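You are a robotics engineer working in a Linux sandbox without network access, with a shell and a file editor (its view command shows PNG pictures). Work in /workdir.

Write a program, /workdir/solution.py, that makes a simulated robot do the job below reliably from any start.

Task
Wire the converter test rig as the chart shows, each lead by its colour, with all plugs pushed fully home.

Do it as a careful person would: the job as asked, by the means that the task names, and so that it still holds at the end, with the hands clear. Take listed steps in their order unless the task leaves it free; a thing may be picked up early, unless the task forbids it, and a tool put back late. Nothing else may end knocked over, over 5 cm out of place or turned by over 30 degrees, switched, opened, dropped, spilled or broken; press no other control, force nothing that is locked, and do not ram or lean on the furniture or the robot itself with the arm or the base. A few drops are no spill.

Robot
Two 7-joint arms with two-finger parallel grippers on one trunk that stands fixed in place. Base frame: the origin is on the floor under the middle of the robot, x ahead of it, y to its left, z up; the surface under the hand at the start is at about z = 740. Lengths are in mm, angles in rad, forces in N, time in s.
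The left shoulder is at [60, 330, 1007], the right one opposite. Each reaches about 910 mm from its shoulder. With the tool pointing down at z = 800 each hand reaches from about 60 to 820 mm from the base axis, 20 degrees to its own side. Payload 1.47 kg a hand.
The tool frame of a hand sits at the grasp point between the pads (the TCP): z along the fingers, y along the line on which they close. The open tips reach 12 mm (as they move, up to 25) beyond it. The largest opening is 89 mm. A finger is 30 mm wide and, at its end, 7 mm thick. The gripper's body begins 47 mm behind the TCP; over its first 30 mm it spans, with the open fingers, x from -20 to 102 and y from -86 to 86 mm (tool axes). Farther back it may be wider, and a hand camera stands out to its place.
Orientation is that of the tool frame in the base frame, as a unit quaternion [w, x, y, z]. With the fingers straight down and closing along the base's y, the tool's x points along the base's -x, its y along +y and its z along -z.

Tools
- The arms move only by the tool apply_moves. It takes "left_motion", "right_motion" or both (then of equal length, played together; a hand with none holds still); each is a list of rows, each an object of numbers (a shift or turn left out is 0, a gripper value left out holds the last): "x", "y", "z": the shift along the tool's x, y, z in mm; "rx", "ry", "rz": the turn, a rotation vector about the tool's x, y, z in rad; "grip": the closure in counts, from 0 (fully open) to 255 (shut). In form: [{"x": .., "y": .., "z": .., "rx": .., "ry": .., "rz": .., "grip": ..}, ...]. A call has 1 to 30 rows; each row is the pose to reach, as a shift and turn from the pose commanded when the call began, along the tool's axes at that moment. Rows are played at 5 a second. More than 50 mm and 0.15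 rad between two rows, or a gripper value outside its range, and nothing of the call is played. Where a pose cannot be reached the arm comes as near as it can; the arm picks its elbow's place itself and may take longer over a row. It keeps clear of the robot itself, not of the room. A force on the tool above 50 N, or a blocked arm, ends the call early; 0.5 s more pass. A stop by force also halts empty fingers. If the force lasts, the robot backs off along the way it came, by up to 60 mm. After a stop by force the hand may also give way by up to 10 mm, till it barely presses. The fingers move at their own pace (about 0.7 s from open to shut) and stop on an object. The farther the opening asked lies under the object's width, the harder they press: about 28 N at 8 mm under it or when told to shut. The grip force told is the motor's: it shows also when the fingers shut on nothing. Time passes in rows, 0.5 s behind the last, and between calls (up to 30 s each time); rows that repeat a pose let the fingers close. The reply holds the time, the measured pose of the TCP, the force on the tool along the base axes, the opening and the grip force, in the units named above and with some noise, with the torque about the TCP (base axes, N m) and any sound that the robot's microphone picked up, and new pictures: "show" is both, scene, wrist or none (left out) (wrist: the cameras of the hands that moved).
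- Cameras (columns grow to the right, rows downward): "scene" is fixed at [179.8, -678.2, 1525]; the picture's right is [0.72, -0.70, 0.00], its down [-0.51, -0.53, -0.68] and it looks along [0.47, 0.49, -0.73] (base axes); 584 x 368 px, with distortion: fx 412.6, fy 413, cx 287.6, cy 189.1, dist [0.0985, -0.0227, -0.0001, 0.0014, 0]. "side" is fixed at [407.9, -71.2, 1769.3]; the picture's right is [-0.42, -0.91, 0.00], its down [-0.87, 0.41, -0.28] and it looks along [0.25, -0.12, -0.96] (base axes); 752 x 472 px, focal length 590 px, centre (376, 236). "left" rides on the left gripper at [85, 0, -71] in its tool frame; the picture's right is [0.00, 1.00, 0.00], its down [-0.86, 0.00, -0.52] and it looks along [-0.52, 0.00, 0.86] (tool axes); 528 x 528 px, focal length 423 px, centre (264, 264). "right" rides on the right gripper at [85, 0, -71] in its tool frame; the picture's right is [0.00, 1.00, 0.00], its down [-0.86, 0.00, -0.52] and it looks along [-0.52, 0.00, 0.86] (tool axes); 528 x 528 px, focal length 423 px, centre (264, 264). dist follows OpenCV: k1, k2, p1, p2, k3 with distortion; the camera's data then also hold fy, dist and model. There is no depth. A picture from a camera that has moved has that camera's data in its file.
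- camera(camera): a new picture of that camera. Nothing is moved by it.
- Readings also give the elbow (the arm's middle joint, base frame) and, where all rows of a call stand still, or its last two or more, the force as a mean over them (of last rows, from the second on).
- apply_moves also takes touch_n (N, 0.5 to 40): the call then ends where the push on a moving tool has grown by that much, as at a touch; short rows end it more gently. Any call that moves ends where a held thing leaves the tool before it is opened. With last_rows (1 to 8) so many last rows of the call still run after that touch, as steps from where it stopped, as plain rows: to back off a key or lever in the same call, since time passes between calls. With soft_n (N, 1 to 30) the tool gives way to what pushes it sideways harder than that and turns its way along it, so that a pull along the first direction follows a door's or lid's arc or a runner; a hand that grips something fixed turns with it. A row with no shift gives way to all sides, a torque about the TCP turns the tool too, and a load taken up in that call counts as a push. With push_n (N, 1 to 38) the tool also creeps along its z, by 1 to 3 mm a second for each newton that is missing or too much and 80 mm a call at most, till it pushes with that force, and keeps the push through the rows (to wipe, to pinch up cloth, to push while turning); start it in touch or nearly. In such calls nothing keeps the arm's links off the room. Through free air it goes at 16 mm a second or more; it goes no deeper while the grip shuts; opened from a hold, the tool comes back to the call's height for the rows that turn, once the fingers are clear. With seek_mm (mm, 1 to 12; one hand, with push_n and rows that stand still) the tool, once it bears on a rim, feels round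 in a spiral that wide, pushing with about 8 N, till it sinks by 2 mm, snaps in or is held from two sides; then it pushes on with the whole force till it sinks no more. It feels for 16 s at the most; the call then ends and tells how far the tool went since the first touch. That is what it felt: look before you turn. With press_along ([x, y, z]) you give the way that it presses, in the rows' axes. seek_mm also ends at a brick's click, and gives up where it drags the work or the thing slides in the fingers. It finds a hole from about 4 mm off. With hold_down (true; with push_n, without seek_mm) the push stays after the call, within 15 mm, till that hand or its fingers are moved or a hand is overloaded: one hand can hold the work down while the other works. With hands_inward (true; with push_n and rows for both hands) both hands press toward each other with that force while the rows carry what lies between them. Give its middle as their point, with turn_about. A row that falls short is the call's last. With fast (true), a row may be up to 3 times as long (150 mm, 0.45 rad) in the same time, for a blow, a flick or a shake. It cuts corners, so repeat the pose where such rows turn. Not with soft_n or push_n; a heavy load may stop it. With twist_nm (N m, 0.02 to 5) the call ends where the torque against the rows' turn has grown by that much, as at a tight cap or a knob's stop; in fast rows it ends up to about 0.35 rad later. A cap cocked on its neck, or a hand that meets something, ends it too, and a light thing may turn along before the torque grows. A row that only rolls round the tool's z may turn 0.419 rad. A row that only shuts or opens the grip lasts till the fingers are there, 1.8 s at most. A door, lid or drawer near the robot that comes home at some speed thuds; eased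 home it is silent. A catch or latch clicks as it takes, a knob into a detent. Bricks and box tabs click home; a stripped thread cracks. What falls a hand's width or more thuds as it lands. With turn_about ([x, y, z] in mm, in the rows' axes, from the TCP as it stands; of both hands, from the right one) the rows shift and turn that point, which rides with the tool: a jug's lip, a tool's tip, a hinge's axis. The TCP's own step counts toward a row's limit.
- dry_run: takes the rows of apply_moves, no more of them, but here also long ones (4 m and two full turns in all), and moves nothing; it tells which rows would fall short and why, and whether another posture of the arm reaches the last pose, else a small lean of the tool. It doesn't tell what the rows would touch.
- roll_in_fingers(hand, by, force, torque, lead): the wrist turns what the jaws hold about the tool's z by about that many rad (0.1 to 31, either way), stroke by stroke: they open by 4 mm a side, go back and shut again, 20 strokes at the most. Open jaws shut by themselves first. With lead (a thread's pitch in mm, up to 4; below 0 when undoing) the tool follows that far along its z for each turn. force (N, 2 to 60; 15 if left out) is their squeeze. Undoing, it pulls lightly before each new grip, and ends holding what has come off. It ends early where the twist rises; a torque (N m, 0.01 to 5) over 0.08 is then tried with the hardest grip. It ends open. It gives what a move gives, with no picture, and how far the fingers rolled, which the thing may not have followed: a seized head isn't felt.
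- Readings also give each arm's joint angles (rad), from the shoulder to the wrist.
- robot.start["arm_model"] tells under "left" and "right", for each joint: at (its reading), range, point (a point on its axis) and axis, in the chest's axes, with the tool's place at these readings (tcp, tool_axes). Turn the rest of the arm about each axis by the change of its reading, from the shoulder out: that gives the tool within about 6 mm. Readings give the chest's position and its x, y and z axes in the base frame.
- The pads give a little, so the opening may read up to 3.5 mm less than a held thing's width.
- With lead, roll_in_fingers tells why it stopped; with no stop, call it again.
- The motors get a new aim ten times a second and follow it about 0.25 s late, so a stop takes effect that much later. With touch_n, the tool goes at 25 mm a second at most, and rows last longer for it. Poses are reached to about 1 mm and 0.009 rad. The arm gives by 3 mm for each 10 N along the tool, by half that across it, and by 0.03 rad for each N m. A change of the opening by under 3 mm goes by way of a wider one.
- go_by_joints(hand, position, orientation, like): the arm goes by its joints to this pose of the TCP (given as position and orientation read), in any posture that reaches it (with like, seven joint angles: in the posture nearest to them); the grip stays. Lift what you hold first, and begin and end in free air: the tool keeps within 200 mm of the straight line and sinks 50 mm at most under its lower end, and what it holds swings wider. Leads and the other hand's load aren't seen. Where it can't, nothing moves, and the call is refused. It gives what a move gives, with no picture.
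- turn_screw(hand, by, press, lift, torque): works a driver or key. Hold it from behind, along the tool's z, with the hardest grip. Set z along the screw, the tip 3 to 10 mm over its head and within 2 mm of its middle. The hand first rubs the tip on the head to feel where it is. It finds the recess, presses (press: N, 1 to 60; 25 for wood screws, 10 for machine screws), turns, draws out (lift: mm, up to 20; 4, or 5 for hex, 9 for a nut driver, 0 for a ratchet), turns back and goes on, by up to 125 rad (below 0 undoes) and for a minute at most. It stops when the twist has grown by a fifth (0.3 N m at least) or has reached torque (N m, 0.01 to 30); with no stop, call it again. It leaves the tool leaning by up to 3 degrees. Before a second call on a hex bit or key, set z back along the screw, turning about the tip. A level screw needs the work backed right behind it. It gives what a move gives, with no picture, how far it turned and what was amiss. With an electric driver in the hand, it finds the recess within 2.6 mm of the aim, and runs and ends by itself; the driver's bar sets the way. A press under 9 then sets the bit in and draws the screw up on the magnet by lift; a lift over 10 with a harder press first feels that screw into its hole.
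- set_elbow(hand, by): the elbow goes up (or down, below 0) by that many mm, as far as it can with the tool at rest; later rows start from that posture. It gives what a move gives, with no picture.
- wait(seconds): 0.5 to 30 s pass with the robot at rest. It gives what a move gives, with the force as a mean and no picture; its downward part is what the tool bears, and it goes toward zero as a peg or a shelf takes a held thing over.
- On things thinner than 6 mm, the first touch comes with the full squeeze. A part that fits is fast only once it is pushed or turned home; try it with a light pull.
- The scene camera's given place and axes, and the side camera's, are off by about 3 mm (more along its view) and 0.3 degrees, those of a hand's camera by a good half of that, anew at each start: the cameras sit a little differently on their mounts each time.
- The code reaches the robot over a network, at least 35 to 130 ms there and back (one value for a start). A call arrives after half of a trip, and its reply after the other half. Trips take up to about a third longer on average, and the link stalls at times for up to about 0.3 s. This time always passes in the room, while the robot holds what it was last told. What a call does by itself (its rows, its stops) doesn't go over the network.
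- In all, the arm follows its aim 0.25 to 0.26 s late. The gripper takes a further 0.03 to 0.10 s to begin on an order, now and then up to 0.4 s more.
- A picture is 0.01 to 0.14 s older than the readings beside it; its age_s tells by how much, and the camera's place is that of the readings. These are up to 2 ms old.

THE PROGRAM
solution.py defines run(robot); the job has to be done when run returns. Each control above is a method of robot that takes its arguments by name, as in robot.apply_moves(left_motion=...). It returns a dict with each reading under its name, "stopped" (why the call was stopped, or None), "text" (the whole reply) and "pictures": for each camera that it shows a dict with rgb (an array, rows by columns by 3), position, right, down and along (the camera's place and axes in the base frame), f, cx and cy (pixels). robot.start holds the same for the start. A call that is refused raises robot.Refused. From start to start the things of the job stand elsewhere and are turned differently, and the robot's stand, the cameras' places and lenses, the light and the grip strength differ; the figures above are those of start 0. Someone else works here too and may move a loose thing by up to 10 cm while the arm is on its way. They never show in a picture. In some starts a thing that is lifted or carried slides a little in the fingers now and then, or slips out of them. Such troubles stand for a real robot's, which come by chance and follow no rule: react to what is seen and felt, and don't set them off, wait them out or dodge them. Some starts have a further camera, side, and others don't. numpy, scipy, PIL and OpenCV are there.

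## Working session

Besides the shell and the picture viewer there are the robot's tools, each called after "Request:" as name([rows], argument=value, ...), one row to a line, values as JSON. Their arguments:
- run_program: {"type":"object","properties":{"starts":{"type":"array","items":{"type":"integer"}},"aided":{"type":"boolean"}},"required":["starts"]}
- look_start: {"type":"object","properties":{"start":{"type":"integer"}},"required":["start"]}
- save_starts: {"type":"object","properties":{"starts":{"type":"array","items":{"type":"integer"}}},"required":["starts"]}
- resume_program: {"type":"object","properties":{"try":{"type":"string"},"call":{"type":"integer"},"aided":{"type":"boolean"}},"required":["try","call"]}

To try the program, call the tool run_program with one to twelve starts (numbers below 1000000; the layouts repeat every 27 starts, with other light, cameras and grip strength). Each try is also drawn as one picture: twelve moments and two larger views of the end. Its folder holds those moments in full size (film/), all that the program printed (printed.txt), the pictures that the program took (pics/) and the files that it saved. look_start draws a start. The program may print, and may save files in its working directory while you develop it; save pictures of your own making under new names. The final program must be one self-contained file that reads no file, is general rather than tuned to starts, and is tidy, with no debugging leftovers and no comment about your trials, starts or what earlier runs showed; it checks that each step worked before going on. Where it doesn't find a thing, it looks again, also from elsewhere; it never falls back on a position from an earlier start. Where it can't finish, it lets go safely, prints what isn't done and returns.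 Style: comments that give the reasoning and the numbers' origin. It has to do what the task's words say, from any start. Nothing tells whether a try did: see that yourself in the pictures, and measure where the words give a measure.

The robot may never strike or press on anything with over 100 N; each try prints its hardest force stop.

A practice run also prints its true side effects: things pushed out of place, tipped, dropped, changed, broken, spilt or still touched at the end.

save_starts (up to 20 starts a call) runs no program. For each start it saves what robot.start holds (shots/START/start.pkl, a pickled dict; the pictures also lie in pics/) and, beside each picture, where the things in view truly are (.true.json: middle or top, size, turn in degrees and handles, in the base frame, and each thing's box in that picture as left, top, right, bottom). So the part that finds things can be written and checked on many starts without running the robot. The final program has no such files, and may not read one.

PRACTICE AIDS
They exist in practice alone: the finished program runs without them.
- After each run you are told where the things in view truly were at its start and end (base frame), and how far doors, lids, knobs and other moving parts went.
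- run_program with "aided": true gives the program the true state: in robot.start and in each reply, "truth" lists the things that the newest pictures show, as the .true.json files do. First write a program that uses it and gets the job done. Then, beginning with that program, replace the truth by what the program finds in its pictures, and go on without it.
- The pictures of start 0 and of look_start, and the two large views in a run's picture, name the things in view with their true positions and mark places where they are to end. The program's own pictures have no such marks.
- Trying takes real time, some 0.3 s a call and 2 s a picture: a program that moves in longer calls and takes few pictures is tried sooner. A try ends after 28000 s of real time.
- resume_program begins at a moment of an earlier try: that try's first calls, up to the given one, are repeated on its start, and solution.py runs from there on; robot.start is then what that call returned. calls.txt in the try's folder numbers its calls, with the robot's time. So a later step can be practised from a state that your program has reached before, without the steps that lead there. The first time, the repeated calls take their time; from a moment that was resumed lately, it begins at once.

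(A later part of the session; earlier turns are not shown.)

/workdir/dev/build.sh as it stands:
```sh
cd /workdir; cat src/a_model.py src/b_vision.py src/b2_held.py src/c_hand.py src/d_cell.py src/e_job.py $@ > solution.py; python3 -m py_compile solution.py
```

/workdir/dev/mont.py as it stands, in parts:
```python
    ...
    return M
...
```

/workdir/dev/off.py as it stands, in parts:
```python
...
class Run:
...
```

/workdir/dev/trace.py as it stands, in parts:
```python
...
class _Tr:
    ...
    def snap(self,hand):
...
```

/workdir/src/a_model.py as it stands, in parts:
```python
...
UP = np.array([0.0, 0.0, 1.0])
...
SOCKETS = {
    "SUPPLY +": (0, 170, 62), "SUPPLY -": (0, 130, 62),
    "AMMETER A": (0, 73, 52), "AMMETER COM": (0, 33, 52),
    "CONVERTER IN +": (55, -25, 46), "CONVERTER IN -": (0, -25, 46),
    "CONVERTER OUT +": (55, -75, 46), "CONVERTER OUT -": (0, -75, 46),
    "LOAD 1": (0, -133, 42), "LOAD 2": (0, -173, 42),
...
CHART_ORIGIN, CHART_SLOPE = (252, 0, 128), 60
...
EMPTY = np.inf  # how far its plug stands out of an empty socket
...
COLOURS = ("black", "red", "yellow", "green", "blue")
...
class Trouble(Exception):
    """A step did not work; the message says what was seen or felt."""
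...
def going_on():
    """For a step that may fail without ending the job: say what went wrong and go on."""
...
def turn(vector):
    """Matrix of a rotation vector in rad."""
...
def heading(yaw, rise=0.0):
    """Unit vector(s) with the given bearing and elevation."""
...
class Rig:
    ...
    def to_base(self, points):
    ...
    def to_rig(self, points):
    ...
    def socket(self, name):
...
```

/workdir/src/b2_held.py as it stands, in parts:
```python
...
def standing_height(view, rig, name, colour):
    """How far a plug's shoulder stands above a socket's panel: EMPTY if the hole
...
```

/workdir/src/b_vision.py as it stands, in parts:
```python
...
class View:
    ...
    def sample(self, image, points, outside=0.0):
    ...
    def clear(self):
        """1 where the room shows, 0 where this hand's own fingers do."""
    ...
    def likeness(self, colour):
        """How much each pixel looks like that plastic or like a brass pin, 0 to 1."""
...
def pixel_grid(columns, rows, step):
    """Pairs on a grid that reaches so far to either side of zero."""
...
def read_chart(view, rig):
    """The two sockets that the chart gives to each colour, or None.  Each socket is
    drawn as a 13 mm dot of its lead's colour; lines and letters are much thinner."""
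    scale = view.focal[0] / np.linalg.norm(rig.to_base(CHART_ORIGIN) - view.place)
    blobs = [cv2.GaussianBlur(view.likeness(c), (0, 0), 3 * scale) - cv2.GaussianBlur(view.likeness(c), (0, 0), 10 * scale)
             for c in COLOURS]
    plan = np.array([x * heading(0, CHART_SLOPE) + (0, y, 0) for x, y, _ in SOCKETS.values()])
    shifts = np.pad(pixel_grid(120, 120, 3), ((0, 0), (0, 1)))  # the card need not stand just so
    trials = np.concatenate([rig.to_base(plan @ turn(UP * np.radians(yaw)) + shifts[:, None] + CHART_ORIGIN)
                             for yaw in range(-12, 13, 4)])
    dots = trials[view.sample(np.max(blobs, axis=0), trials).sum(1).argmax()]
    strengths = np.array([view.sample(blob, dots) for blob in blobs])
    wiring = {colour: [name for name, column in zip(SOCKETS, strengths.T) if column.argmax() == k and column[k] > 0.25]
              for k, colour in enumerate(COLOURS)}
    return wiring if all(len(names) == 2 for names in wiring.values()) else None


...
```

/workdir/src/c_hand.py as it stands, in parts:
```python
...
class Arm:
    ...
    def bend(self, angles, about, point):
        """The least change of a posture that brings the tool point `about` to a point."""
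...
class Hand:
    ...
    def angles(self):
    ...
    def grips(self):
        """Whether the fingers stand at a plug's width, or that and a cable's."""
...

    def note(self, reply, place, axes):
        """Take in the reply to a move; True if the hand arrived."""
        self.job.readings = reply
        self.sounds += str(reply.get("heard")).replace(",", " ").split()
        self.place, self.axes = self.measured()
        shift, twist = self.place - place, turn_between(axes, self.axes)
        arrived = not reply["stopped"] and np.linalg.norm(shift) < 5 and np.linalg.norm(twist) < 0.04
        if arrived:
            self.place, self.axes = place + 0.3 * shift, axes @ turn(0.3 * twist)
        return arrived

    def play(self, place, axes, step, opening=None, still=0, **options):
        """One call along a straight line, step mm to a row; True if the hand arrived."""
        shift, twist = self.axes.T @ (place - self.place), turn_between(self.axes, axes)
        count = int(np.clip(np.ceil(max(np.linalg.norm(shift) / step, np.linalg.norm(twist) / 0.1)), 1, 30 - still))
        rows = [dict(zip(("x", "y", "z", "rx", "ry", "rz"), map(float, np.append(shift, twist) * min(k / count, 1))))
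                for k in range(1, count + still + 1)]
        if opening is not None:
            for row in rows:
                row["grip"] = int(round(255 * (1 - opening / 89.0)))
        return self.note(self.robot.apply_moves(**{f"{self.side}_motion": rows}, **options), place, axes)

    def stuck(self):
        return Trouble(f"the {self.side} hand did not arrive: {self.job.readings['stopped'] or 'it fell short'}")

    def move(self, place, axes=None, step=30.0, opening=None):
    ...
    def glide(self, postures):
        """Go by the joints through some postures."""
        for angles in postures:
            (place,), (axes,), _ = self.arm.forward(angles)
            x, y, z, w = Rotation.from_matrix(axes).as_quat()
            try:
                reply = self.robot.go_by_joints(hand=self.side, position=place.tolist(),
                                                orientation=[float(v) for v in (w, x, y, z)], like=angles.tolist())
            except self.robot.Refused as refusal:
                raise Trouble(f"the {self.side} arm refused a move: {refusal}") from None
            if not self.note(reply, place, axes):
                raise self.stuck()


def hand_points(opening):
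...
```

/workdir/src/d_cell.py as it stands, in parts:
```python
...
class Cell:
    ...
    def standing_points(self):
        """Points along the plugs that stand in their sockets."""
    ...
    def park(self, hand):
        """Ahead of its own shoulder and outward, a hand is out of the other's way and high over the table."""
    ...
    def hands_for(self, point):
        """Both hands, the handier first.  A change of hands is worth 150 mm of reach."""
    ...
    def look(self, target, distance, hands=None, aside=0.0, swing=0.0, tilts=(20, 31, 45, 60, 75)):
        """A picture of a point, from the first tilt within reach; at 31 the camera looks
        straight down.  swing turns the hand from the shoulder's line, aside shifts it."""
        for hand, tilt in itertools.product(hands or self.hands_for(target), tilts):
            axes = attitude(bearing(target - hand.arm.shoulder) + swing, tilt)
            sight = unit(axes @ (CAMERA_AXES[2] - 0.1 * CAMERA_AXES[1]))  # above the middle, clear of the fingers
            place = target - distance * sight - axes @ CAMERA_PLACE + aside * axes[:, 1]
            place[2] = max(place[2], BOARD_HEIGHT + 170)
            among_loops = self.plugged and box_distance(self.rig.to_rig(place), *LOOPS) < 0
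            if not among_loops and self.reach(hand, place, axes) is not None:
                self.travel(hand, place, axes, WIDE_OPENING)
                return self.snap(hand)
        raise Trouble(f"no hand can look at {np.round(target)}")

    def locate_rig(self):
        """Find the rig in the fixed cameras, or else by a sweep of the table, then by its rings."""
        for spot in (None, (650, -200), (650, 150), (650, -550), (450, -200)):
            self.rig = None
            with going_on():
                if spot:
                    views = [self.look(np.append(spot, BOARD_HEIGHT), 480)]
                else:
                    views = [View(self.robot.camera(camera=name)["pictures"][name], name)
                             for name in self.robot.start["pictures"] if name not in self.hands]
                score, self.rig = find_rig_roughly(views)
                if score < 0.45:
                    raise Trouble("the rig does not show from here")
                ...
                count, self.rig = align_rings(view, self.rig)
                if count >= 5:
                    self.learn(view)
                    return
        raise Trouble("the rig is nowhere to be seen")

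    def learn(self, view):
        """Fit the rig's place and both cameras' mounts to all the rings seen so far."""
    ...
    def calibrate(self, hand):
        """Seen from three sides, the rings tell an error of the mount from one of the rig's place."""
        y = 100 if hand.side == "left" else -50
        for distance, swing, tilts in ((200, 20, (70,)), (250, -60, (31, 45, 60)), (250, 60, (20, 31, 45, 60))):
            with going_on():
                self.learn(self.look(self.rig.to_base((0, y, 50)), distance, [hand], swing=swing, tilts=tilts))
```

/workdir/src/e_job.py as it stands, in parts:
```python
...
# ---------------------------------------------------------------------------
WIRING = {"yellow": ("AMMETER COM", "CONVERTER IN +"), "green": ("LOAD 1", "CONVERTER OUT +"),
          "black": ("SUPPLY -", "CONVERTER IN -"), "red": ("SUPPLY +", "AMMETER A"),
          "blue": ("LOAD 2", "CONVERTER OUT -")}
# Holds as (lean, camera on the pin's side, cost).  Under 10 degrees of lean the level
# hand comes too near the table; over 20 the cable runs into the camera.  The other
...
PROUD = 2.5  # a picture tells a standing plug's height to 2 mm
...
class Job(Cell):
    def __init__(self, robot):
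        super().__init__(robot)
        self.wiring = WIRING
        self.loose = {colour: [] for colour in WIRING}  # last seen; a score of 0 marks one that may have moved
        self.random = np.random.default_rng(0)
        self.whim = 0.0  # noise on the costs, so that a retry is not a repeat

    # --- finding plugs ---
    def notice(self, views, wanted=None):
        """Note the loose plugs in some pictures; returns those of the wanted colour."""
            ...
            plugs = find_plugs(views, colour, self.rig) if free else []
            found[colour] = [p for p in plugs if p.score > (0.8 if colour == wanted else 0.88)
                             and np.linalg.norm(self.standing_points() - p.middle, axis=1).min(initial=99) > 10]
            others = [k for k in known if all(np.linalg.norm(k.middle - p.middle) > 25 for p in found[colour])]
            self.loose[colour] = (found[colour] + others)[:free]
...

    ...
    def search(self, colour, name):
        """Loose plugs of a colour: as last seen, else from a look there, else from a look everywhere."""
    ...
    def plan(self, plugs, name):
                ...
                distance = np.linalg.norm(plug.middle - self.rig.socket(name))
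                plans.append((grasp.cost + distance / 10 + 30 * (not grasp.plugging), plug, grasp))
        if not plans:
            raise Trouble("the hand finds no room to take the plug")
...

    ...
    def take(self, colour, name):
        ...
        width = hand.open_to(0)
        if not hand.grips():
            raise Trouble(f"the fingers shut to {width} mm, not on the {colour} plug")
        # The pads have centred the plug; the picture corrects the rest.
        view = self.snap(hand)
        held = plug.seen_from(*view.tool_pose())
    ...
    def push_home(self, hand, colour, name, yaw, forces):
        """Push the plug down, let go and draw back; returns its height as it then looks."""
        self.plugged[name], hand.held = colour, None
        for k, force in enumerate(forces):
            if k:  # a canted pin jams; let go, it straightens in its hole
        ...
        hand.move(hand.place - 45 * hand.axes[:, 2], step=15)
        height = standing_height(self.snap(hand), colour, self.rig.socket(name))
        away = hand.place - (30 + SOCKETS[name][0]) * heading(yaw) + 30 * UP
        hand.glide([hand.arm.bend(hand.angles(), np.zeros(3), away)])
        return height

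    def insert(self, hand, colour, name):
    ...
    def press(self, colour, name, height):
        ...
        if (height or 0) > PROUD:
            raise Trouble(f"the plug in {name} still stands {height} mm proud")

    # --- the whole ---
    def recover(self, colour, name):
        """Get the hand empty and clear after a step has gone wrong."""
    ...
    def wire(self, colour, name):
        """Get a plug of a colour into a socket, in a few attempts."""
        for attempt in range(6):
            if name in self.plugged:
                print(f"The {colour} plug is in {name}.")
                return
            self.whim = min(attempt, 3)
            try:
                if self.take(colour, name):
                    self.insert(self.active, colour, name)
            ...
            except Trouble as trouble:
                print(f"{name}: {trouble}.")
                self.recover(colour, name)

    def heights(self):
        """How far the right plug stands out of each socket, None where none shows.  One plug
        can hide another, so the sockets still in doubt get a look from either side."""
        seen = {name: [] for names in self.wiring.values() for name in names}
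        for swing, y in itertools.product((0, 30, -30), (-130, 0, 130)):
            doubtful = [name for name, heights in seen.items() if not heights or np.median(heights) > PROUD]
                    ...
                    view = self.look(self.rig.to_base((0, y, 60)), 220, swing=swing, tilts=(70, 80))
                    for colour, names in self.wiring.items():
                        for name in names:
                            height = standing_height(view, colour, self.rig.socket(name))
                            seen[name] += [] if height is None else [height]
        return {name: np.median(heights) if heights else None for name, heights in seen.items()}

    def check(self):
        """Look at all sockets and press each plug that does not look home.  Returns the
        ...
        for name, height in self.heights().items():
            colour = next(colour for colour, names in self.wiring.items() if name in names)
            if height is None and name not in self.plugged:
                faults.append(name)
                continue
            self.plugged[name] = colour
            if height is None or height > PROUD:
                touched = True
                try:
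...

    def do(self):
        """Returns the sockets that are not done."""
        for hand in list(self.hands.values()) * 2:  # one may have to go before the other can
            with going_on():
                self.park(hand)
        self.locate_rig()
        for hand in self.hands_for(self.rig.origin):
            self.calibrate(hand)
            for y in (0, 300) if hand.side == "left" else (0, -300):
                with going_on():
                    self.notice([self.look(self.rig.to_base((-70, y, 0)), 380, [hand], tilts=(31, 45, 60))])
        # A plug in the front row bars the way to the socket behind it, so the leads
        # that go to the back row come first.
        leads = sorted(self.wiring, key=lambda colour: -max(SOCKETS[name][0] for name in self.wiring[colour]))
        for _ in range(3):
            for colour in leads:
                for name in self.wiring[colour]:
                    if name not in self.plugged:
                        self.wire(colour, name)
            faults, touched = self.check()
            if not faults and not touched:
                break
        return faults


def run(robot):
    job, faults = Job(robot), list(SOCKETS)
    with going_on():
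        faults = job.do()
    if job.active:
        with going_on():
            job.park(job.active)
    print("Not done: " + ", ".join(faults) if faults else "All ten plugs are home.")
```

```bash
cd /workdir && python3 - <<'E'
import re
def sub(path, pairs):
    s=open(path).read()
    for a,b in pairs:
        assert s.count(a)==1,(path,a,s.count(a))
        s=s.replace(a,b)
    open(path,'w').write(s)

sub('src/c_hand.py',[
('''    def note(self, reply, place, axes):
        """Take in the reply to a move; True if the hand arrived."""
        self.job.readings = reply
''','''    def command(self, control, place, axes, **arguments):
        """Make a call that is to end at a pose and take in its reply; True if the hand arrived."""
        try:
            self.job.readings = reply = control(**arguments)
        except self.robot.Refused as refusal:
            raise Trouble(f"the {self.side} arm refused a move: {refusal}") from None
'''),
('''        return self.note(self.robot.apply_moves(**{f"{self.side}_motion": rows}, **options), place, axes)
''','''        return self.command(self.robot.apply_moves, place, axes, **{f"{self.side}_motion": rows}, **options)
'''),
('''        return Trouble(f"the {self.side} hand did not arrive: {self.job.readings['stopped'] or 'it fell short'}")
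''','''        reason = str(self.job.readings["stopped"] or "it fell short").split(";")[0]
        return Trouble(f"the {self.side} hand stopped on its way: {reason}")
'''),
('''            try:
                reply = self.robot.go_by_joints(hand=self.side, position=place.tolist(),
                                                orientation=[float(v) for v in (w, x, y, z)], like=angles.tolist())
            except self.robot.Refused as refusal:
                raise Trouble(f"the {self.side} arm refused a move: {refusal}") from None
            if not self.note(reply, place, axes):
                raise self.stuck()
''','''            if not self.command(self.robot.go_by_joints, place, axes, hand=self.side, position=place.tolist(),
                                orientation=[float(v) for v in (w, x, y, z)], like=angles.tolist()):
                raise self.stuck()
'''),
])

sub('src/d_cell.py',[
('''            among_loops = self.plugged and box_distance''','''            among_loops = self.rig and self.plugged and box_distance'''),
('''        for spot in (None, (650, -200), (650, 150), (650, -550), (450, -200)):
            self.rig = None
''','''        for spot in (None, (650, -200), (650, 150), (650, -550), (450, -200)):
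            self.rig, self.sightings = None, []
'''),
('''                if count >= 5:
''','''                if count >= (3 if self.plugged else 5):  # plugs and their cables cover rings
'''),
('''        y = 100 if hand.side == "left" else -50
        for distance, swing, tilts in ((200, 20, (70,)), (250, -60, (31, 45, 60)), (250, 60, (20, 31, 45, 60))):
            with going_on():
                self.learn(self.look(self.rig.to_base((0, y, 50)), distance, [hand], swing=swing, tilts=tilts))
''','''        targets = self.rig.to_base([(0, y, 50) for y in ((100, 160) if hand.side == "left" else (-50, -150))])
        for distance, swing, tilts in ((200, 20, (70,)), (250, -60, (31, 45, 60)), (250, 60, (20, 31, 45, 60))):
            for share, target in itertools.product((1.0, 0.5), targets):
                with contextlib.suppress(Trouble):  # out of reach: a nearer socket or a smaller swing will do
                    self.learn(self.look(target, distance, [hand], swing=share * swing, tilts=tilts))
                    break
'''),
])

sub('src/e_job.py',[
('''WIRING = {"yellow": ("AMMETER COM", "CONVERTER IN +"), "green": ("LOAD 1", "CONVERTER OUT +"),
          "black": ("SUPPLY -", "CONVERTER IN -"), "red": ("SUPPLY +", "AMMETER A"),
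          "blue": ("LOAD 2", "CONVERTER OUT -")}
''',''),
('''        self.wiring = WIRING
        self.loose = {colour: [] for colour in WIRING}  # last seen; a score of 0 marks one that may have moved
''','''        self.chart = {}  # socket: colour of the plug that belongs in it
        self.loose = {colour: [] for colour in COLOURS}  # last seen; a score of 0 marks one that may have moved
        self.misses = []  # places where the fingers have shut on no plug
        self.pressed = set()  # sockets whose plug a second push has shown to be home
'''),
('''    # --- finding plugs ---
''','''    # --- getting to know the room ---
    def survey(self):
        """Find the rig, calibrate both hand cameras on it and note the plugs that lie before it."""
        for hand in list(self.hands.values()) * 2:  # one may have to go before the other can
            with going_on():
                self.park(hand)
        self.locate_rig()
        for hand in self.hands_for(self.rig.origin):
            self.calibrate(hand)
            for y in (0, 300) if hand.side == "left" else (0, -300):
                with going_on():
                    self.notice([self.look(self.rig.to_base((-70, y, 0)), 380, [hand], tilts=(31, 45, 60))])

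    def read_wiring(self):
        """From 450 mm the whole chart fits into a hand's picture."""
        for distance, swing, hand in itertools.product((450, 540, 390), (0, 15, -15), self.hands_for(self.rig.origin)):
            with going_on():
                view = self.look(self.rig.to_base(CHART_ORIGIN), distance, [hand], swing=swing, tilts=(85, 70, 55))
                chart = read_chart(view, self.rig)
                if chart:
                    return chart
        raise Trouble("the chart cannot be read")

    def rig_has_moved(self):
        """Whether the rings and the standing plugs no longer show in their places."""
        for y in (-100, 100):
            with going_on():
                view = self.look(self.rig.to_base((0, y, 60)), 220, tilts=(70, 80))
                if sum(standing_height(view, self.rig, *socket) is not None for socket in self.chart.items()) >= 3:
                    return False
        return True

'''),
('''            found[colour] = [p for p in plugs if p.score > (0.8 if colour == wanted else 0.88)
                             and np.linalg.norm(self.standing_points() - p.middle, axis=1).min(initial=99) > 10]
''','''            for plug in plugs:  # a plug scores 0.9 or more; a bend of cable or a shadow may reach 0.85
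                plug.score -= 0.05 * sum(np.linalg.norm(plug.middle - miss) < 10 for miss in self.misses)
            plugs = [p for p in plugs if p.score > (0.8 if colour == wanted else 0.88)
                     and np.linalg.norm(self.standing_points() - p.middle, axis=1).min(initial=99) > 10]
            found[colour] = sorted(plugs, key=lambda p: -p.score)[:free]
'''),
('''                plans.append((grasp.cost + distance / 10 + 30 * (not grasp.plugging), plug, grasp))
''','''                doubt = max(0, 0.88 - plug.score)
                plans.append((grasp.cost + distance / 10 + 30 * (not grasp.plugging) + 500 * doubt, plug, grasp))
'''),
('''        if not hand.grips():
            raise Trouble(f"the fingers shut to {width} mm, not on the {colour} plug")
''','''        if not hand.grips():
            self.misses.append(plug.middle)
            raise Trouble(f"the fingers shut to {width} mm, not on the {colour} plug")
'''),
('''        height = standing_height(self.snap(hand), colour, self.rig.socket(name))
        away = hand.place - (30 + SOCKETS[name][0]) * heading(yaw) + 30 * UP
        hand.glide([hand.arm.bend(hand.angles(), np.zeros(3), away)])
        return height
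''','''        height = standing_height(self.snap(hand), self.rig, name, colour)
        away = hand.place - (30 + SOCKETS[name][0]) * heading(yaw) + 30 * UP
        hand.glide([hand.arm.bend(hand.angles(), np.zeros(3), away)])
        if height == EMPTY:
            del self.plugged[name]
            raise Trouble(f"the {colour} plug has not stayed in its socket")
        return height
'''),
('''            raise Trouble(f"the plug in {name} still stands {height} mm proud")
''','''            raise Trouble(f"the plug in {name} still stands {height} mm proud")
        self.pressed.add(name)
'''),
('''        for attempt in range(6):
            if name in self.plugged:
                print(f"The {colour} plug is in {name}.")
                return
            self.whim = min(attempt, 3)
            try:
''','''        for attempt in range(6):
            self.whim = min(attempt, 3)
            if attempt in (2, 4) and self.rig_has_moved():
                print("The rig is not where it was.")
                self.survey()
            try:
'''),
('''                print(f"{name}: {trouble}.")
                self.recover(colour, name)

    def heights''','''                print(f"{name}: {trouble}.")
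                self.recover(colour, name)
            if name in self.plugged:
                print(f"The {colour} plug is in {name}.")
                return

    def heights'''),
('''        seen = {name: [] for names in self.wiring.values() for name in names}
''','''        seen = {name: [] for name in self.chart}
'''),
('''                    for colour, names in self.wiring.items():
                        for name in names:
                            height = standing_height(view, colour, self.rig.socket(name))
                            seen[name] += [] if height is None else [height]
''','''                    for name, colour in self.chart.items():
                        height = standing_height(view, self.rig, name, colour)
                        seen[name] += [] if height is None else [height]
'''),
('''            colour = next(colour for colour, names in self.wiring.items() if name in names)
            if height is None and name not in self.plugged:
                faults.append(name)
                continue
            self.plugged[name] = colour
            if height is None or height > PROUD:
''','''            if height == EMPTY or height is None and name not in self.plugged:
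                self.plugged.pop(name, None)
                faults.append(name)
                continue
            colour = self.plugged[name] = self.chart[name]
            if name not in self.pressed if height is None else height > PROUD:
'''),
])
s=open('src/e_job.py').read()
i=s.index('    def do(self):')
s=s[:i]+'''    def do(self):
        """Returns the sockets that are not done."""
        self.survey()
        self.chart = self.read_wiring()
        # A plug in the front row bars the way to the socket behind it, so the leads that
        # go to the back row come first.  Each lead is plugged in at its outer end first.
        leads = {colour: [name for name in self.chart if self.chart[name] == colour] for colour in COLOURS}
        order = [name for names in sorted(leads.values(), key=lambda names: -max(SOCKETS[n][0] for n in names))
                 for name in sorted(names, key=lambda n: -abs(SOCKETS[n][1]))]
        for _ in range(3):
            self.misses.clear()
            for name in order:
                if name not in self.plugged:
                    self.wire(self.chart[name], name)
            faults, touched = self.check()
            if not faults and not touched:
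                break
        return faults


def run(robot):
    job = Job(robot)
    try:
        faults = job.do()
    except Trouble as trouble:
        print(f"Giving up: {trouble}.")
        faults = [name for name in SOCKETS if name not in job.plugged]
    if job.active:
        with going_on():
            job.park(job.active)
    print("Not done: " + ", ".join(faults) if faults else "All ten plugs are home.")
'''
open('src/e_job.py','w').write(s)

sub('src/b_vision.py',[
('''    """The two sockets that the chart gives to each colour, or None.  Each socket is
    drawn as a 13 mm dot of its lead's colour; lines and letters are much thinner."""''',
'''    """The colour that the chart gives to each socket, or None unless each colour comes up
    twice.  A socket is drawn as a 13 mm dot of its lead's colour; lines and letters are thinner."""'''),
('''    wiring = {colour: [name for name, column in zip(SOCKETS, strengths.T) if column.argmax() == k and column[k] > 0.25]
              for k, colour in enumerate(COLOURS)}
    return wiring if all(len(names) == 2 for names in wiring.values()) else None
''','''    chart = {name: COLOURS[column.argmax()] for name, column in zip(SOCKETS, strengths.T) if column.max() > 0.25}
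    return chart if sorted(chart.values()) == sorted(COLOURS * 2) else None
'''),
])
E
cat > dev/chartonly.py <<'E'
# ---- dev: survey and chart only ----
def _do(self):
    self.survey(); n=self.robot.n
    chart=self.read_wiring()
    print('CHART',' '.join(c[:3] for c in chart.values()),'calls',n,self.robot.n-n,'views',len(self.sightings),[len(v) for v in self.loose.values()])
    self.chart=chart
    print('moved',self.rig_has_moved())
    return []
Job.do=_do
E
sh dev/build.sh dev/trace.py dev/chartonly.py; cat dev/t9.py; cat dev/off.py
```

```text
from off import *
import time
cases=[('010_start0',Rig([685.24,-202.59,748.44],0.54),{'right':np.array([-2.3,-.7,0,-.45e-3,-1e-3,-3.5e-3]),'left':np.array([.8,0,-1.3,1.7e-3,0.1e-3,-2.3e-3])},
  [((34,36),'yellow'),((69,71),'yellow'),((75,77),'yellow'),((111,113),'green'),((145,147),'green'),((150,153),'green'),((198,200),'black'),((233,235),'black'),((233,235),'red'),((27,),'black'),((27,),'red')]),
 ('010_start17',Rig([608.4,-180.7,748.3],-2.8),{'left':np.array([-1.8,-.6,-.4,-2.9e-3,.1e-3,-1.7e-3]),'right':np.array([-.5,-.3,-2,2.2e-3,-.8e-3,-1.6e-3])},[((40,42),'yellow'),((76,79),'yellow'),((26,),'black')])]
for name,rig,M,items in cases:
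    R=Run(name)
    for ids,c in items:
        vs=[R.view(i) for i in ids]
        for v in vs: v.remount(M[v.camera]); v.balance(rig,np.full(3,135.,np.float32))
        t=time.time(); ps=find_plugs(vs,c,rig); t=time.time()-t
        out=[]
        for p in ps:
            q=refine_plug(vs,c,rig,p) if len(vs)>1 else p
            out.append(f"{rig.to_rig(q.middle).round(1)} {bearing(q.axis)-rig.yaw:.1f} {np.degrees(np.arcsin(q.axis[2])):.1f} s{p.score:.2f}")
        print(ids,c,f"{t:.1f}s",' | '.join(out))
import sys,glob,json,pickle,os,re,numpy as np,cv2
sys.path.insert(0,'/workdir'); sys.path.insert(0,'/workdir/dev')
from solution import *
from mont import mont
np.set_printoptions(precision=2,suppress=True,linewidth=200,legacy='1.25')
class Run:
    def __init__(s,name):
        s.dir=sorted(glob.glob(f'/workdir/runs/{name}*'))[0]
        s.start,s.log=pickle.load(open(s.dir+'/trace.pkl','rb'))
        files=sorted(f for f in glob.glob(s.dir+'/pics/*.png') if not os.path.basename(f).startswith('000'))
        s.pics={}; s.state={}; last=s.start; k=0; prev=None
        for n,name,kw,r in s.log:
            if name=='camera':
                s.pics[int(os.path.basename(files[k])[:3])]=(files[k],kw['camera'],last,prev,n); k+=1
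            elif name=='state': s.state[max(s.pics)]=r
            elif 'left_position' in r: last=r; prev=name
    def view(s,i,mount=None):
        f,cam,rd,prev,n=s.pics[i]
        j=json.load(open(f[:-4]+'.json')); j['rgb']=cv2.imread(f)[:,:,::-1]
        v=View(j,cam,rd.get(cam+'_width'),mount); v.reading=rd; v.prev=prev; v.age=j.get('age_s'); v.n=n
        st=s.state.get(i)
        if st and mount is None:
            v.remount(st['mount']); v.rig=st['rig'] and Rig(*st['rig']); v.plugged=st['plugged']; v.held=st['held'] and Plug(*st['held']); v.marks=st['marks']
            if v.rig: v.balance(v.rig,st['white'])
        return v
```

```bash
cd /workdir && python3 - <<'E'
s=open('src/e_job.py').read()
a='''        self.plugged[name], hand.held = colour, None
'''
assert s.count(a)==1
s=s.replace(a,a+'''        self.pressed.discard(name)
''')
open('src/e_job.py','w').write(s)
E
sh dev/build.sh dev/trace.py dev/chartonly.py; cd dev; python3 t9.py
```

```text
(34, 36) yellow 0.9s [-104.7  109.4    6. ] 90.3 0.0 s1.00 | [-144.7  109.4    6. ] 90.5 0.0 s0.99
(69, 71) yellow 1.2s [-118.8   86.1    7.6] 132.5 -9.0 s0.99
(75, 77) yellow 0.8s [-118.5   86.     6. ] 131.4 0.0 s1.00
(111, 113) green 0.8s [-104.  -239.9    6. ] -179.9 0.0 s1.00 | [-104.  -279.7    6. ] -180.0 0.0 s1.00
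(145, 147) green 0.8s [ -96.1 -279.5    6. ] -148.2 0.0 s1.00 | [ -63.6 -167.7    7.2] 85.2 -6.8 s0.96
(150, 153) green 0.5s [ -95.7 -279.3    6. ] -148.2 0.0 s1.00
(198, 200) black 1.0s [-123.6  324.8    6. ] -179.6 0.0 s0.96 | [-123.7  364.4    6. ] -179.9 0.0 s0.95
(233, 235) black 0.9s [-127.8  311.9    6. ] 149.0 0.0 s0.95
(233, 235) red 0.8s [-104.5  240.4    6. ] -179.8 0.0 s1.00 | [-104.4  280.     6. ] -179.6 0.0 s1.00
(27,) black 0.2s [-124.2  363.5    6. ] 178.8 0.0 s0.97 | [-123.5  323.7    6. ] 178.9 0.0 s0.96
(27,) red 0.2s [-104.2  279.2    6. ] -179.2 0.0 s1.00 | [-105.1  239.1    6. ] -179.8 0.0 s0.99
(40, 42) yellow 0.9s [-104.8  108.2    6. ] 90.1 0.0 s1.00 | [-144.5  108.2    6. ] 90.2 0.0 s1.00
(76, 79) yellow 1.1s [-142.2   77.3    6. ] 156.2 0.0 s1.00 | [-98.8  79.    6. ] 49.3 0.0 s0.97
(26,) black 0.2s [-123.6  363.5    6. ] 178.7 0.0 s0.98 | [-124.3  323.6    6. ] 179.0 0.0 s0.97
```

Request:
run_program(starts=[7,8,10,11,14,38])

```text
start 7: the program ran to its end; ended at 92 s after 58 calls; force stops 0; side effects: none; picture: runs/013_start7/film.png
truly, at the start (base frame, mm): red patch lead middle [649.0, 20.0, 751.0]; red banana plug middle [555.0, 1.0, 754.0], turned -94.0 degrees; red banana plug middle [556.0, 41.0, 754.0], turned 90.0 degrees; yellow patch lead middle [532.0, -223.0, 751.0]; yellow banana plug middle [514.0, -129.0, 754.0], turned 176.0 degrees; yellow banana plug middle [554.0, -130.0, 754.0], turned 3.0 degrees; black patch lead middle [650.0, 105.0, 750.0]; black banana plug middle [536.0, 86.0, 754.0], turned -91.0 degrees; black banana plug middle [537.0, 126.0, 754.0], turned 90.0 degrees; green patch lead middle [645.0, -499.0, 751.0]; green banana plug middle [551.0, -519.0, 754.0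], turned -97.0 degrees; green banana plug middle [551.0, -479.0, 754.0], turned 95.0 degrees; blue patch lead middle [649.0, -585.0, 751.0]; blue banana plug middle [550.0, -604.0, 754.0], turned -92.0 degrees; blue banana plug middle [550.0, -564.0, 754.0], turned -91.0 degrees; test rig kit board middle [633.0, -240.0, 744.0], turned -91.0 degrees
truly, at the end (base frame, mm): red patch lead middle [649.0, 20.0, 751.0]; red banana plug middle [555.0, 1.0, 754.0], turned -94.0 degrees; red banana plug middle [556.0, 41.0, 754.0], turned 90.0 degrees; yellow patch lead middle [532.0, -223.0, 751.0]; yellow banana plug middle [514.0, -129.0, 754.0], turned 176.0 degrees; yellow banana plug middle [554.0, -130.0, 754.0], turned 3.0 degrees; black patch lead middle [650.0, 105.0, 750.0]; black banana plug middle [536.0, 86.0, 754.0], turned -91.0 degrees; black banana plug middle [537.0, 126.0, 754.0], turned 90.0 degrees; green patch lead middle [645.0, -499.0, 751.0]; green banana plug middle [551.0, -519.0, 754.0], turned -97.0 degrees; green banana plug middle [551.0, -479.0, 754.0], turned 95.0 degrees; blue patch lead middle [649.0, -585.0, 751.0]; blue banana plug middle [550.0, -604.0, 754.0], turned -92.0 degrees; blue banana plug middle [550.0, -564.0, 754.0], turned -91.0 degrees; test rig kit board middle [633.0, -240.0, 744.0], turned -91.0 degrees
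CHART red bla red yel yel bla gre blu gre blu calls 34 14 views 7 [2, 2, 2, 2, 2]
moved False
All ten plugs are home.

start 8: the program ran to its end; ended at 67 s after 45 calls; force stops 0; side effects: none; picture: runs/013_start8/film.png
truly, at the start (base frame, mm): red patch lead middle [697.0, 76.0, 751.0]; red banana plug middle [603.0, 55.0, 754.0], turned -92.0 degrees; red banana plug middle [603.0, 95.0, 754.0], turned 92.0 degrees; yellow patch lead middle [585.0, -170.0, 751.0]; yellow banana plug middle [565.0, -76.0, 754.0], turned 177.0 degrees; yellow banana plug middle [605.0, -76.0, 754.0], turned 4.0 degrees; black patch lead middle [696.0, 161.0, 750.0]; black banana plug middle [582.0, 140.0, 754.0], turned -90.0 degrees; black banana plug middle [582.0, 179.0, 754.0], turned 91.0 degrees; green patch lead middle [704.0, -443.0, 751.0]; green banana plug middle [610.0, -465.0, 754.0], turned -96.0 degrees; green banana plug middle [610.0, -425.0, 754.0], turned 96.0 degrees; blue patch lead middle [710.0, -529.0, 751.0]; blue banana plug middle [611.0, -550.0, 754.0], turned -91.0 degrees; blue banana plug middle [611.0, -510.0, 754.0], turned -90.0 degrees
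truly, at the end (base frame, mm): red patch lead middle [697.0, 76.0, 751.0]; red banana plug middle [603.0, 55.0, 754.0], turned -92.0 degrees; red banana plug middle [603.0, 95.0, 754.0], turned 92.0 degrees; yellow patch lead middle [585.0, -170.0, 751.0]; yellow banana plug middle [565.0, -76.0, 754.0], turned 177.0 degrees; yellow banana plug middle [605.0, -76.0, 754.0], turned 4.0 degrees; black patch lead middle [696.0, 161.0, 750.0]; black banana plug middle [582.0, 140.0, 754.0], turned -90.0 degrees; black banana plug middle [582.0, 179.0, 754.0], turned 91.0 degrees; green patch lead middle [704.0, -443.0, 751.0]; green banana plug middle [610.0, -465.0, 754.0], turned -96.0 degrees; green banana plug middle [610.0, -425.0, 754.0], turned 96.0 degrees; blue patch lead middle [710.0, -529.0, 751.0]; blue banana plug middle [611.0, -550.0, 754.0], turned -91.0 degrees; blue banana plug middle [611.0, -510.0, 754.0], turned -90.0 degrees
CHART red bla red yel yel bla gre blu gre blu calls 35 5 views 7 [2, 2, 2, 2, 2]
moved False
All ten plugs are home.

start 10: the program ran to its end; ended at 293 s after 173 calls; force stops 0; side effects: none; picture: runs/013_start10/film.png
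truly, at the start (base frame, mm): red patch lead middle [676.0, 126.0, 751.0]; red banana plug middle [581.0, 116.0, 754.0], turned -99.0 degrees; red banana plug middle [586.0, 156.0, 754.0], turned 85.0 degrees; yellow patch lead middle [537.0, -104.0, 751.0]; yellow banana plug middle [527.0, -9.0, 754.0], turned 171.0 degrees; yellow banana plug middle [567.0, -13.0, 754.0], turned -3.0 degrees; black patch lead middle [686.0, 211.0, 750.0]; black banana plug middle [570.0, 203.0, 754.0], turned -97.0 degrees; black banana plug middle [575.0, 243.0, 754.0], turned 84.0 degrees; green patch lead middle [622.0, -390.0, 751.0]; green banana plug middle [527.0, -401.0, 754.0], turned -103.0 degrees; green banana plug middle [531.0, -361.0, 754.0], turned 89.0 degrees; blue patch lead middle [619.0, -475.0, 751.0]; blue banana plug middle [518.0, -485.0, 754.0], turned -97.0 degrees; blue banana plug middle [522.0, -445.0, 754.0], turned -97.0 degrees; test rig kit board middle [635.0, -131.0, 744.0], turned -96.0 degrees
truly, at the end (base frame, mm): red patch lead middle [676.0, 126.0, 751.0]; red banana plug middle [581.0, 116.0, 754.0], turned -99.0 degrees; red banana plug middle [586.0, 156.0, 754.0], turned 85.0 degrees; yellow patch lead middle [537.0, -104.0, 751.0]; yellow banana plug middle [527.0, -9.0, 754.0], turned 171.0 degrees; yellow banana plug middle [567.0, -13.0, 754.0], turned -3.0 degrees; black patch lead middle [686.0, 211.0, 750.0]; black banana plug middle [570.0, 203.0, 754.0], turned -97.0 degrees; black banana plug middle [575.0, 243.0, 754.0], turned 84.0 degrees; green patch lead middle [622.0, -390.0, 751.0]; green banana plug middle [527.0, -401.0, 754.0], turned -103.0 degrees; green banana plug middle [531.0, -361.0, 754.0],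 turned 89.0 degrees; blue patch lead middle [619.0, -475.0, 751.0]; blue banana plug middle [518.0, -485.0, 754.0], turned -97.0 degrees; blue banana plug middle [522.0, -445.0, 754.0], turned -97.0 degrees
Giving up: the chart cannot be read.
Not done: SUPPLY +, SUPPLY -, AMMETER A, AMMETER COM, CONVERTER IN +, CONVERTER IN -, CONVERTER OUT +, CONVERTER OUT -, LOAD 1, LOAD 2

start 11: the program ran to its end; ended at 101 s after 63 calls; force stops 0; side effects: none; picture: runs/013_start11/film.png
truly, at the start (base frame, mm): red patch lead middle [713.0, -30.0, 751.0]; red banana plug middle [619.0, -47.0, 754.0], turned -95.0 degrees; red banana plug middle [620.0, -7.0, 754.0], turned 89.0 degrees; yellow patch lead middle [593.0, -271.0, 751.0]; yellow banana plug middle [576.0, -177.0, 754.0], turned 175.0 degrees; yellow banana plug middle [616.0, -178.0, 754.0], turned 2.0 degrees; black patch lead middle [716.0, 55.0, 750.0]; black banana plug middle [601.0, 38.0, 754.0], turned -92.0 degrees; black banana plug middle [602.0, 78.0, 754.0], turned 89.0 degrees; green patch lead middle [701.0, -549.0, 751.0]; green banana plug middle [607.0, -567.0, 754.0], turned -98.0 degrees; green banana plug middle [608.0, -527.0, 754.0], turned 94.0 degrees; blue patch lead middle [704.0, -634.0, 751.0]; blue banana plug middle [605.0, -652.0, 754.0], turned -93.0 degrees; blue banana plug middle [606.0, -612.0, 754.0], turned -92.0 degrees; test rig kit board middle [693.0, -289.0, 744.0], turned -91.0 degrees
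truly, at the end (base frame, mm): red patch lead middle [713.0, -30.0, 751.0]; red banana plug middle [619.0, -47.0, 754.0], turned -95.0 degrees; red banana plug middle [620.0, -7.0, 754.0], turned 89.0 degrees; yellow patch lead middle [593.0, -271.0, 751.0]; yellow banana plug middle [576.0, -177.0, 754.0], turned 175.0 degrees; yellow banana plug middle [616.0, -178.0, 754.0], turned 2.0 degrees; black patch lead middle [716.0, 55.0, 750.0]; black banana plug middle [601.0, 38.0, 754.0], turned -92.0 degrees; black banana plug middle [602.0, 78.0, 754.0], turned 89.0 degrees; green patch lead middle [701.0, -549.0, 751.0]; green banana plug middle [607.0, -567.0, 754.0], turned -98.0 degrees; green banana plug middle [608.0, -527.0, 754.0], turned 94.0 degrees; blue patch lead middle [704.0, -634.0, 751.0]; blue banana plug middle [605.0, -652.0, 754.0], turned -93.0 degrees; blue banana plug middle [606.0, -612.0, 754.0], turned -92.0 degrees; test rig kit board middle [693.0, -289.0, 744.0], turned -91.0 degrees
CHART red bla red yel yel bla gre blu gre blu calls 36 22 views 7 [2, 2, 2, 2, 2]
moved False
All ten plugs are home.

start 14: the program ran to its end; ended at 68 s after 46 calls; force stops 0; side effects: none; picture: runs/013_start14/film.png
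truly, at the start (base frame, mm): red patch lead middle [735.0, -3.0, 751.0]; red banana plug middle [640.0, -14.0, 754.0], turned -98.0 degrees; red banana plug middle [644.0, 26.0, 754.0], turned 86.0 degrees; yellow patch lead middle [598.0, -235.0, 751.0]; yellow banana plug middle [588.0, -140.0, 754.0], turned 171.0 degrees; yellow banana plug middle [627.0, -144.0, 754.0], turned -2.0 degrees; black patch lead middle [743.0, 82.0, 750.0]; black banana plug middle [628.0, 73.0, 754.0], turned -96.0 degrees; black banana plug middle [631.0, 112.0, 754.0], turned 85.0 degrees; green patch lead middle [688.0, -520.0, 751.0]; green banana plug middle [592.0, -532.0, 754.0], turned -102.0 degrees; green banana plug middle [596.0, -492.0, 754.0], turned 90.0 degrees; blue patch lead middle [685.0, -605.0, 751.0]; blue banana plug middle [585.0, -616.0, 754.0], turned -97.0 degrees; blue banana plug middle [588.0, -577.0, 754.0], turned -96.0 degrees; test rig kit board middle [697.0, -260.0, 744.0], turned -95.0 degrees
truly, at the end (base frame, mm): red patch lead middle [735.0, -3.0, 751.0]; red banana plug middle [640.0, -14.0, 754.0], turned -98.0 degrees; red banana plug middle [644.0, 26.0, 754.0], turned 86.0 degrees; yellow patch lead middle [598.0, -235.0, 751.0]; yellow banana plug middle [588.0, -140.0, 754.0], turned 171.0 degrees; yellow banana plug middle [627.0, -144.0, 754.0], turned -2.0 degrees; black patch lead middle [743.0, 82.0, 750.0]; black banana plug middle [628.0, 73.0, 754.0], turned -96.0 degrees; black banana plug middle [631.0, 112.0, 754.0], turned 85.0 degrees; green patch lead middle [688.0, -520.0, 751.0]; green banana plug middle [592.0, -532.0, 754.0], turned -102.0 degrees; green banana plug middle [596.0, -492.0, 754.0], turned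 90.0 degrees; blue patch lead middle [685.0, -605.0, 751.0]; blue banana plug middle [585.0, -616.0, 754.0], turned -97.0 degrees; blue banana plug middle [588.0, -577.0, 754.0], turned -96.0 degrees
CHART red bla red yel yel bla gre blu gre blu calls 36 5 views 7 [2, 2, 2, 2, 2]
moved False
All ten plugs are home.

start 38: the program ran to its end; ended at 69 s after 46 calls; force stops 0; side effects: none; picture: runs/013_start38/film.png
truly, at the start (base frame, mm): red patch lead middle [713.0, -30.0, 751.0]; red banana plug middle [619.0, -47.0, 754.0], turned -95.0 degrees; red banana plug middle [620.0, -7.0, 754.0], turned 89.0 degrees; yellow patch lead middle [593.0, -271.0, 751.0]; yellow banana plug middle [576.0, -177.0, 754.0], turned 175.0 degrees; yellow banana plug middle [616.0, -178.0, 754.0], turned 2.0 degrees; black patch lead middle [716.0, 55.0, 750.0]; black banana plug middle [601.0, 38.0, 754.0], turned -92.0 degrees; black banana plug middle [602.0, 78.0, 754.0], turned 89.0 degrees; green patch lead middle [701.0, -549.0, 751.0]; green banana plug middle [607.0, -567.0, 754.0], turned -98.0 degrees; green banana plug middle [608.0, -527.0, 754.0], turned 94.0 degrees; blue patch lead middle [704.0, -634.0, 751.0]; blue banana plug middle [605.0, -652.0, 754.0], turned -93.0 degrees; blue banana plug middle [606.0, -612.0, 754.0], turned -92.0 degrees; test rig kit board middle [693.0, -289.0, 744.0], turned -91.0 degrees
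truly, at the end (base frame, mm): red patch lead middle [713.0, -30.0, 751.0]; red banana plug middle [619.0, -47.0, 754.0], turned -95.0 degrees; red banana plug middle [620.0, -7.0, 754.0], turned 89.0 degrees; yellow patch lead middle [593.0, -271.0, 751.0]; yellow banana plug middle [576.0, -177.0, 754.0], turned 175.0 degrees; yellow banana plug middle [616.0, -178.0, 754.0], turned 2.0 degrees; black patch lead middle [716.0, 55.0, 750.0]; black banana plug middle [601.0, 38.0, 754.0], turned -92.0 degrees; black banana plug middle [602.0, 78.0, 754.0], turned 89.0 degrees; green patch lead middle [701.0, -549.0, 751.0]; green banana plug middle [607.0, -567.0, 754.0], turned -98.0 degrees; green banana plug middle [608.0, -527.0, 754.0], turned 94.0 degrees; blue patch lead middle [704.0, -634.0, 751.0]; blue banana plug middle [605.0, -652.0, 754.0], turned -93.0 degrees; blue banana plug middle [606.0, -612.0, 754.0], turned -92.0 degrees; test rig kit board middle [693.0, -289.0, 744.0], turned -91.0 degrees
CHART red bla red yel yel bla gre blu gre blu calls 36 5 views 7 [2, 2, 2, 2, 2]
moved False
All ten plugs are home.
```

```bash
cd /workdir/dev && cat > t16.py <<'E'
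from off import *
import sys
ims=[]
for name,k in (('013_start10',0),('013_start10',1),('013_start7',0),('013_start11',0)):
    R=Run(name)
    n0=int(re.search(r'calls (\d+)',open(R.dir+'/printed.txt').read()).group(1)) if 'calls' in open(R.dir+'/printed.txt').read() else 36
    ids=[i for i in R.pics if R.pics[i][4]>n0]
    v=R.view(ids[k]); print(name,ids[k],v.camera,v.white,v.rig.to_rig(v.place))
    ims.append(np.ascontiguousarray(v.rgb.astype(np.uint8)[:,:,::-1]))
cv2.imwrite('m1.png',np.vstack([np.hstack(ims[:2]),np.hstack(ims[2:])]))
E
python3 t16.py
```

```text
013_start10 46 left [133.8  138.82 144.97] [-103.76  158.24  356.09]
013_start10 56 right [154.11 161.52 163.7 ] [-119.26 -115.11  358.57]
013_start7 48 right [143.22 146.72 153.25] [-132.18  -43.12  352.72]
013_start11 51 right [138.85 147.28 158.09] [-137.97  -24.28  355.4 ]
```

View /workdir/dev/m1.png

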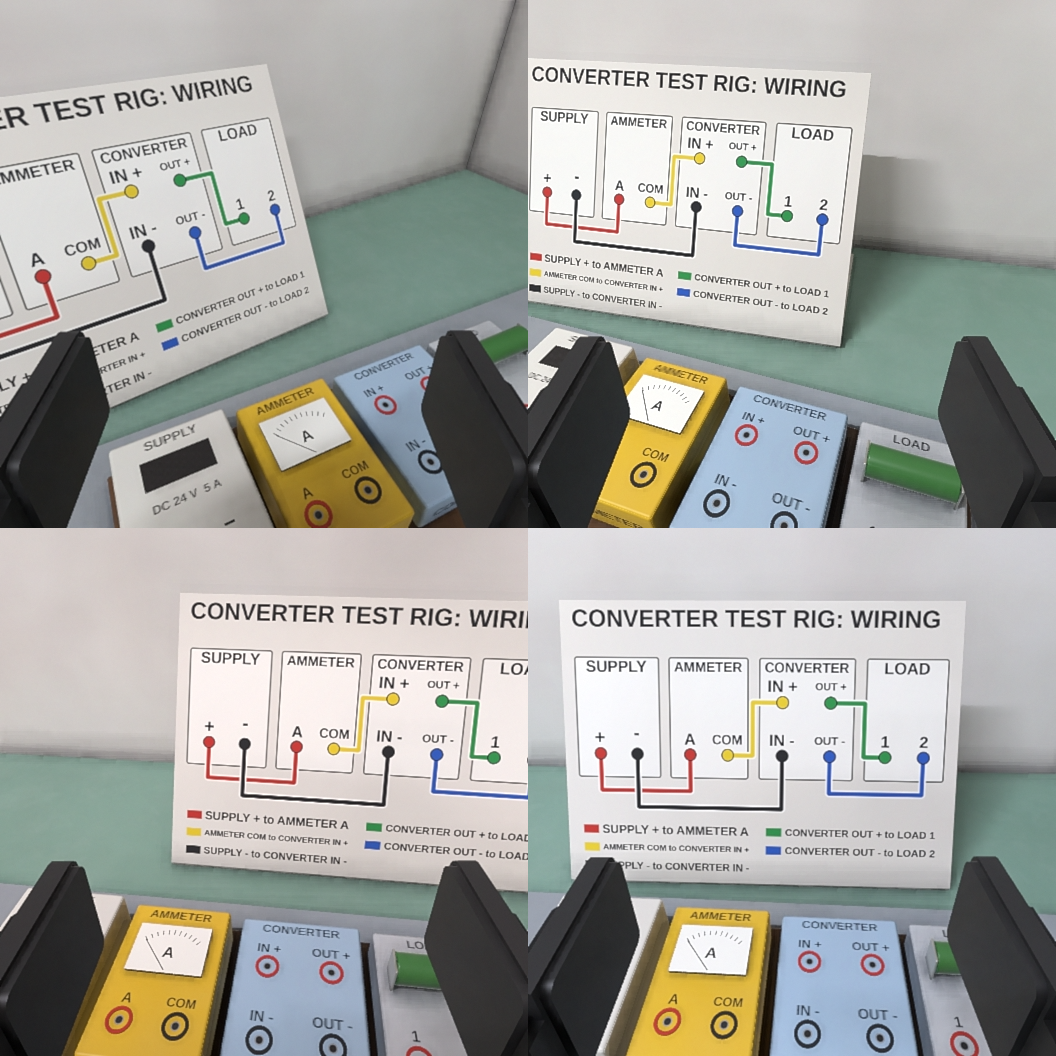

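```bash
cd /workdir/dev && cat > t17.py <<'E'
from off import *
import sys,time
def rc(view, rig):
    scale = view.focal[0] / np.linalg.norm(rig.to_base(CHART_ORIGIN) - view.place)
    blobs = [cv2.GaussianBlur(view.likeness(c), (0, 0), 3 * scale) - cv2.GaussianBlur(view.likeness(c), (0, 0), 10 * scale)
             for c in COLOURS]
    plan = np.array([x * heading(0, CHART_SLOPE) + (0, y, 0) for x, y, _ in SOCKETS.values()])
    shifts = np.pad(pixel_grid(120, 300, 3), ((0, 0), (0, 1)))
    yaws=range(-16,17,4)
    trials = np.concatenate([rig.to_base(plan @ turn(UP * np.radians(yaw)) + shifts[:, None] + CHART_ORIGIN) for yaw in yaws])
    s=view.sample(np.max(blobs, axis=0), trials).sum(1); k=s.argmax()
    dots = trials[k]
    strengths = np.array([view.sample(blob, dots) for blob in blobs])
    return shifts[k%len(shifts)][:2],yaws[k//len(shifts)],''.join(COLOURS[i][:3]+' ' for i in strengths.argmax(0)),strengths.max(0)
for name in ('013_start10','013_start7','013_start11','013_start8','013_start14','013_start38'):
    R=Run(name)
    n0=int(re.search(r'calls (\d+)',open(R.dir+'/printed.txt').read()).group(1)) if 'calls' in open(R.dir+'/printed.txt').read() else 36
    ids=[i for i in R.pics if R.pics[i][4]>n0]
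    for i in ids[:4]:
        v=R.view(i)
        if v.rig.to_rig(v.place)[2]<300: continue
        t=time.time(); r=rc(v,v.rig); print(name[4:],i,*r,f'{time.time()-t:.1f}s')
E
python3 t17.py
```

```text
start10 46 [ -3. 147.] -8 bla bla red yel yel bla gre blu gre blu  [0.   0.   0.39 0.57 0.66 0.67 0.65 0.66 0.57 0.51] 0.4s
start10 56 [  0. 135.] -4 red bla red yel yel bla gre blu gre blu  [0.19 0.26 0.39 0.47 0.61 0.59 0.62 0.64 0.54 0.45] 0.3s
start10 67 [ -3. 144.] -8 bla bla red yel yel bla gre blu gre blu  [0.   0.   0.44 0.59 0.67 0.66 0.65 0.63 0.52 0.45] 0.3s
start10 75 [  3. 132.] -4 red bla red yel yel bla gre blu gre blu  [0.18 0.23 0.34 0.4  0.57 0.51 0.6  0.59 0.58 0.57] 0.3s
start7 48 [   9. -105.] 0 red bla red yel yel bla gre blu gre bla  [0.31 0.37 0.53 0.6  0.62 0.63 0.6  0.64 0.57 0.  ] 0.3s
start7 59 [ 12. -99.] 0 red bla red yel yel bla gre blu gre blu  [0.5  0.54 0.58 0.58 0.54 0.52 0.48 0.46 0.38 0.35] 0.3s
start11 51 [-18.  33.] 0 red bla red yel yel bla gre blu gre blu  [0.49 0.52 0.62 0.64 0.6  0.63 0.56 0.57 0.39 0.21] 0.3s
start11 62 [-15.  39.] -4 red bla red yel yel bla gre blu gre blu  [0.5  0.62 0.63 0.64 0.56 0.51 0.43 0.42 0.24 0.17] 0.3s
start11 73 [-18.  30.] 0 red bla red yel yel bla gre blu gre blu  [0.46 0.48 0.59 0.63 0.63 0.65 0.61 0.63 0.45 0.29] 0.3s
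start8 49 [-6. 27.] 0 red bla red yel yel bla gre blu gre blu  [0.37 0.43 0.56 0.62 0.65 0.65 0.63 0.64 0.5  0.35] 0.3s
start14 50 [ 3. 36.] -4 red bla red yel yel bla gre blu gre blu  [0.33 0.38 0.5  0.58 0.64 0.64 0.62 0.65 0.51 0.33] 0.3s
start38 50 [-18.  33.] 0 red bla red yel yel bla gre blu gre blu  [0.43 0.5  0.59 0.64 0.62 0.61 0.58 0.6  0.47 0.3 ] 0.3s
```

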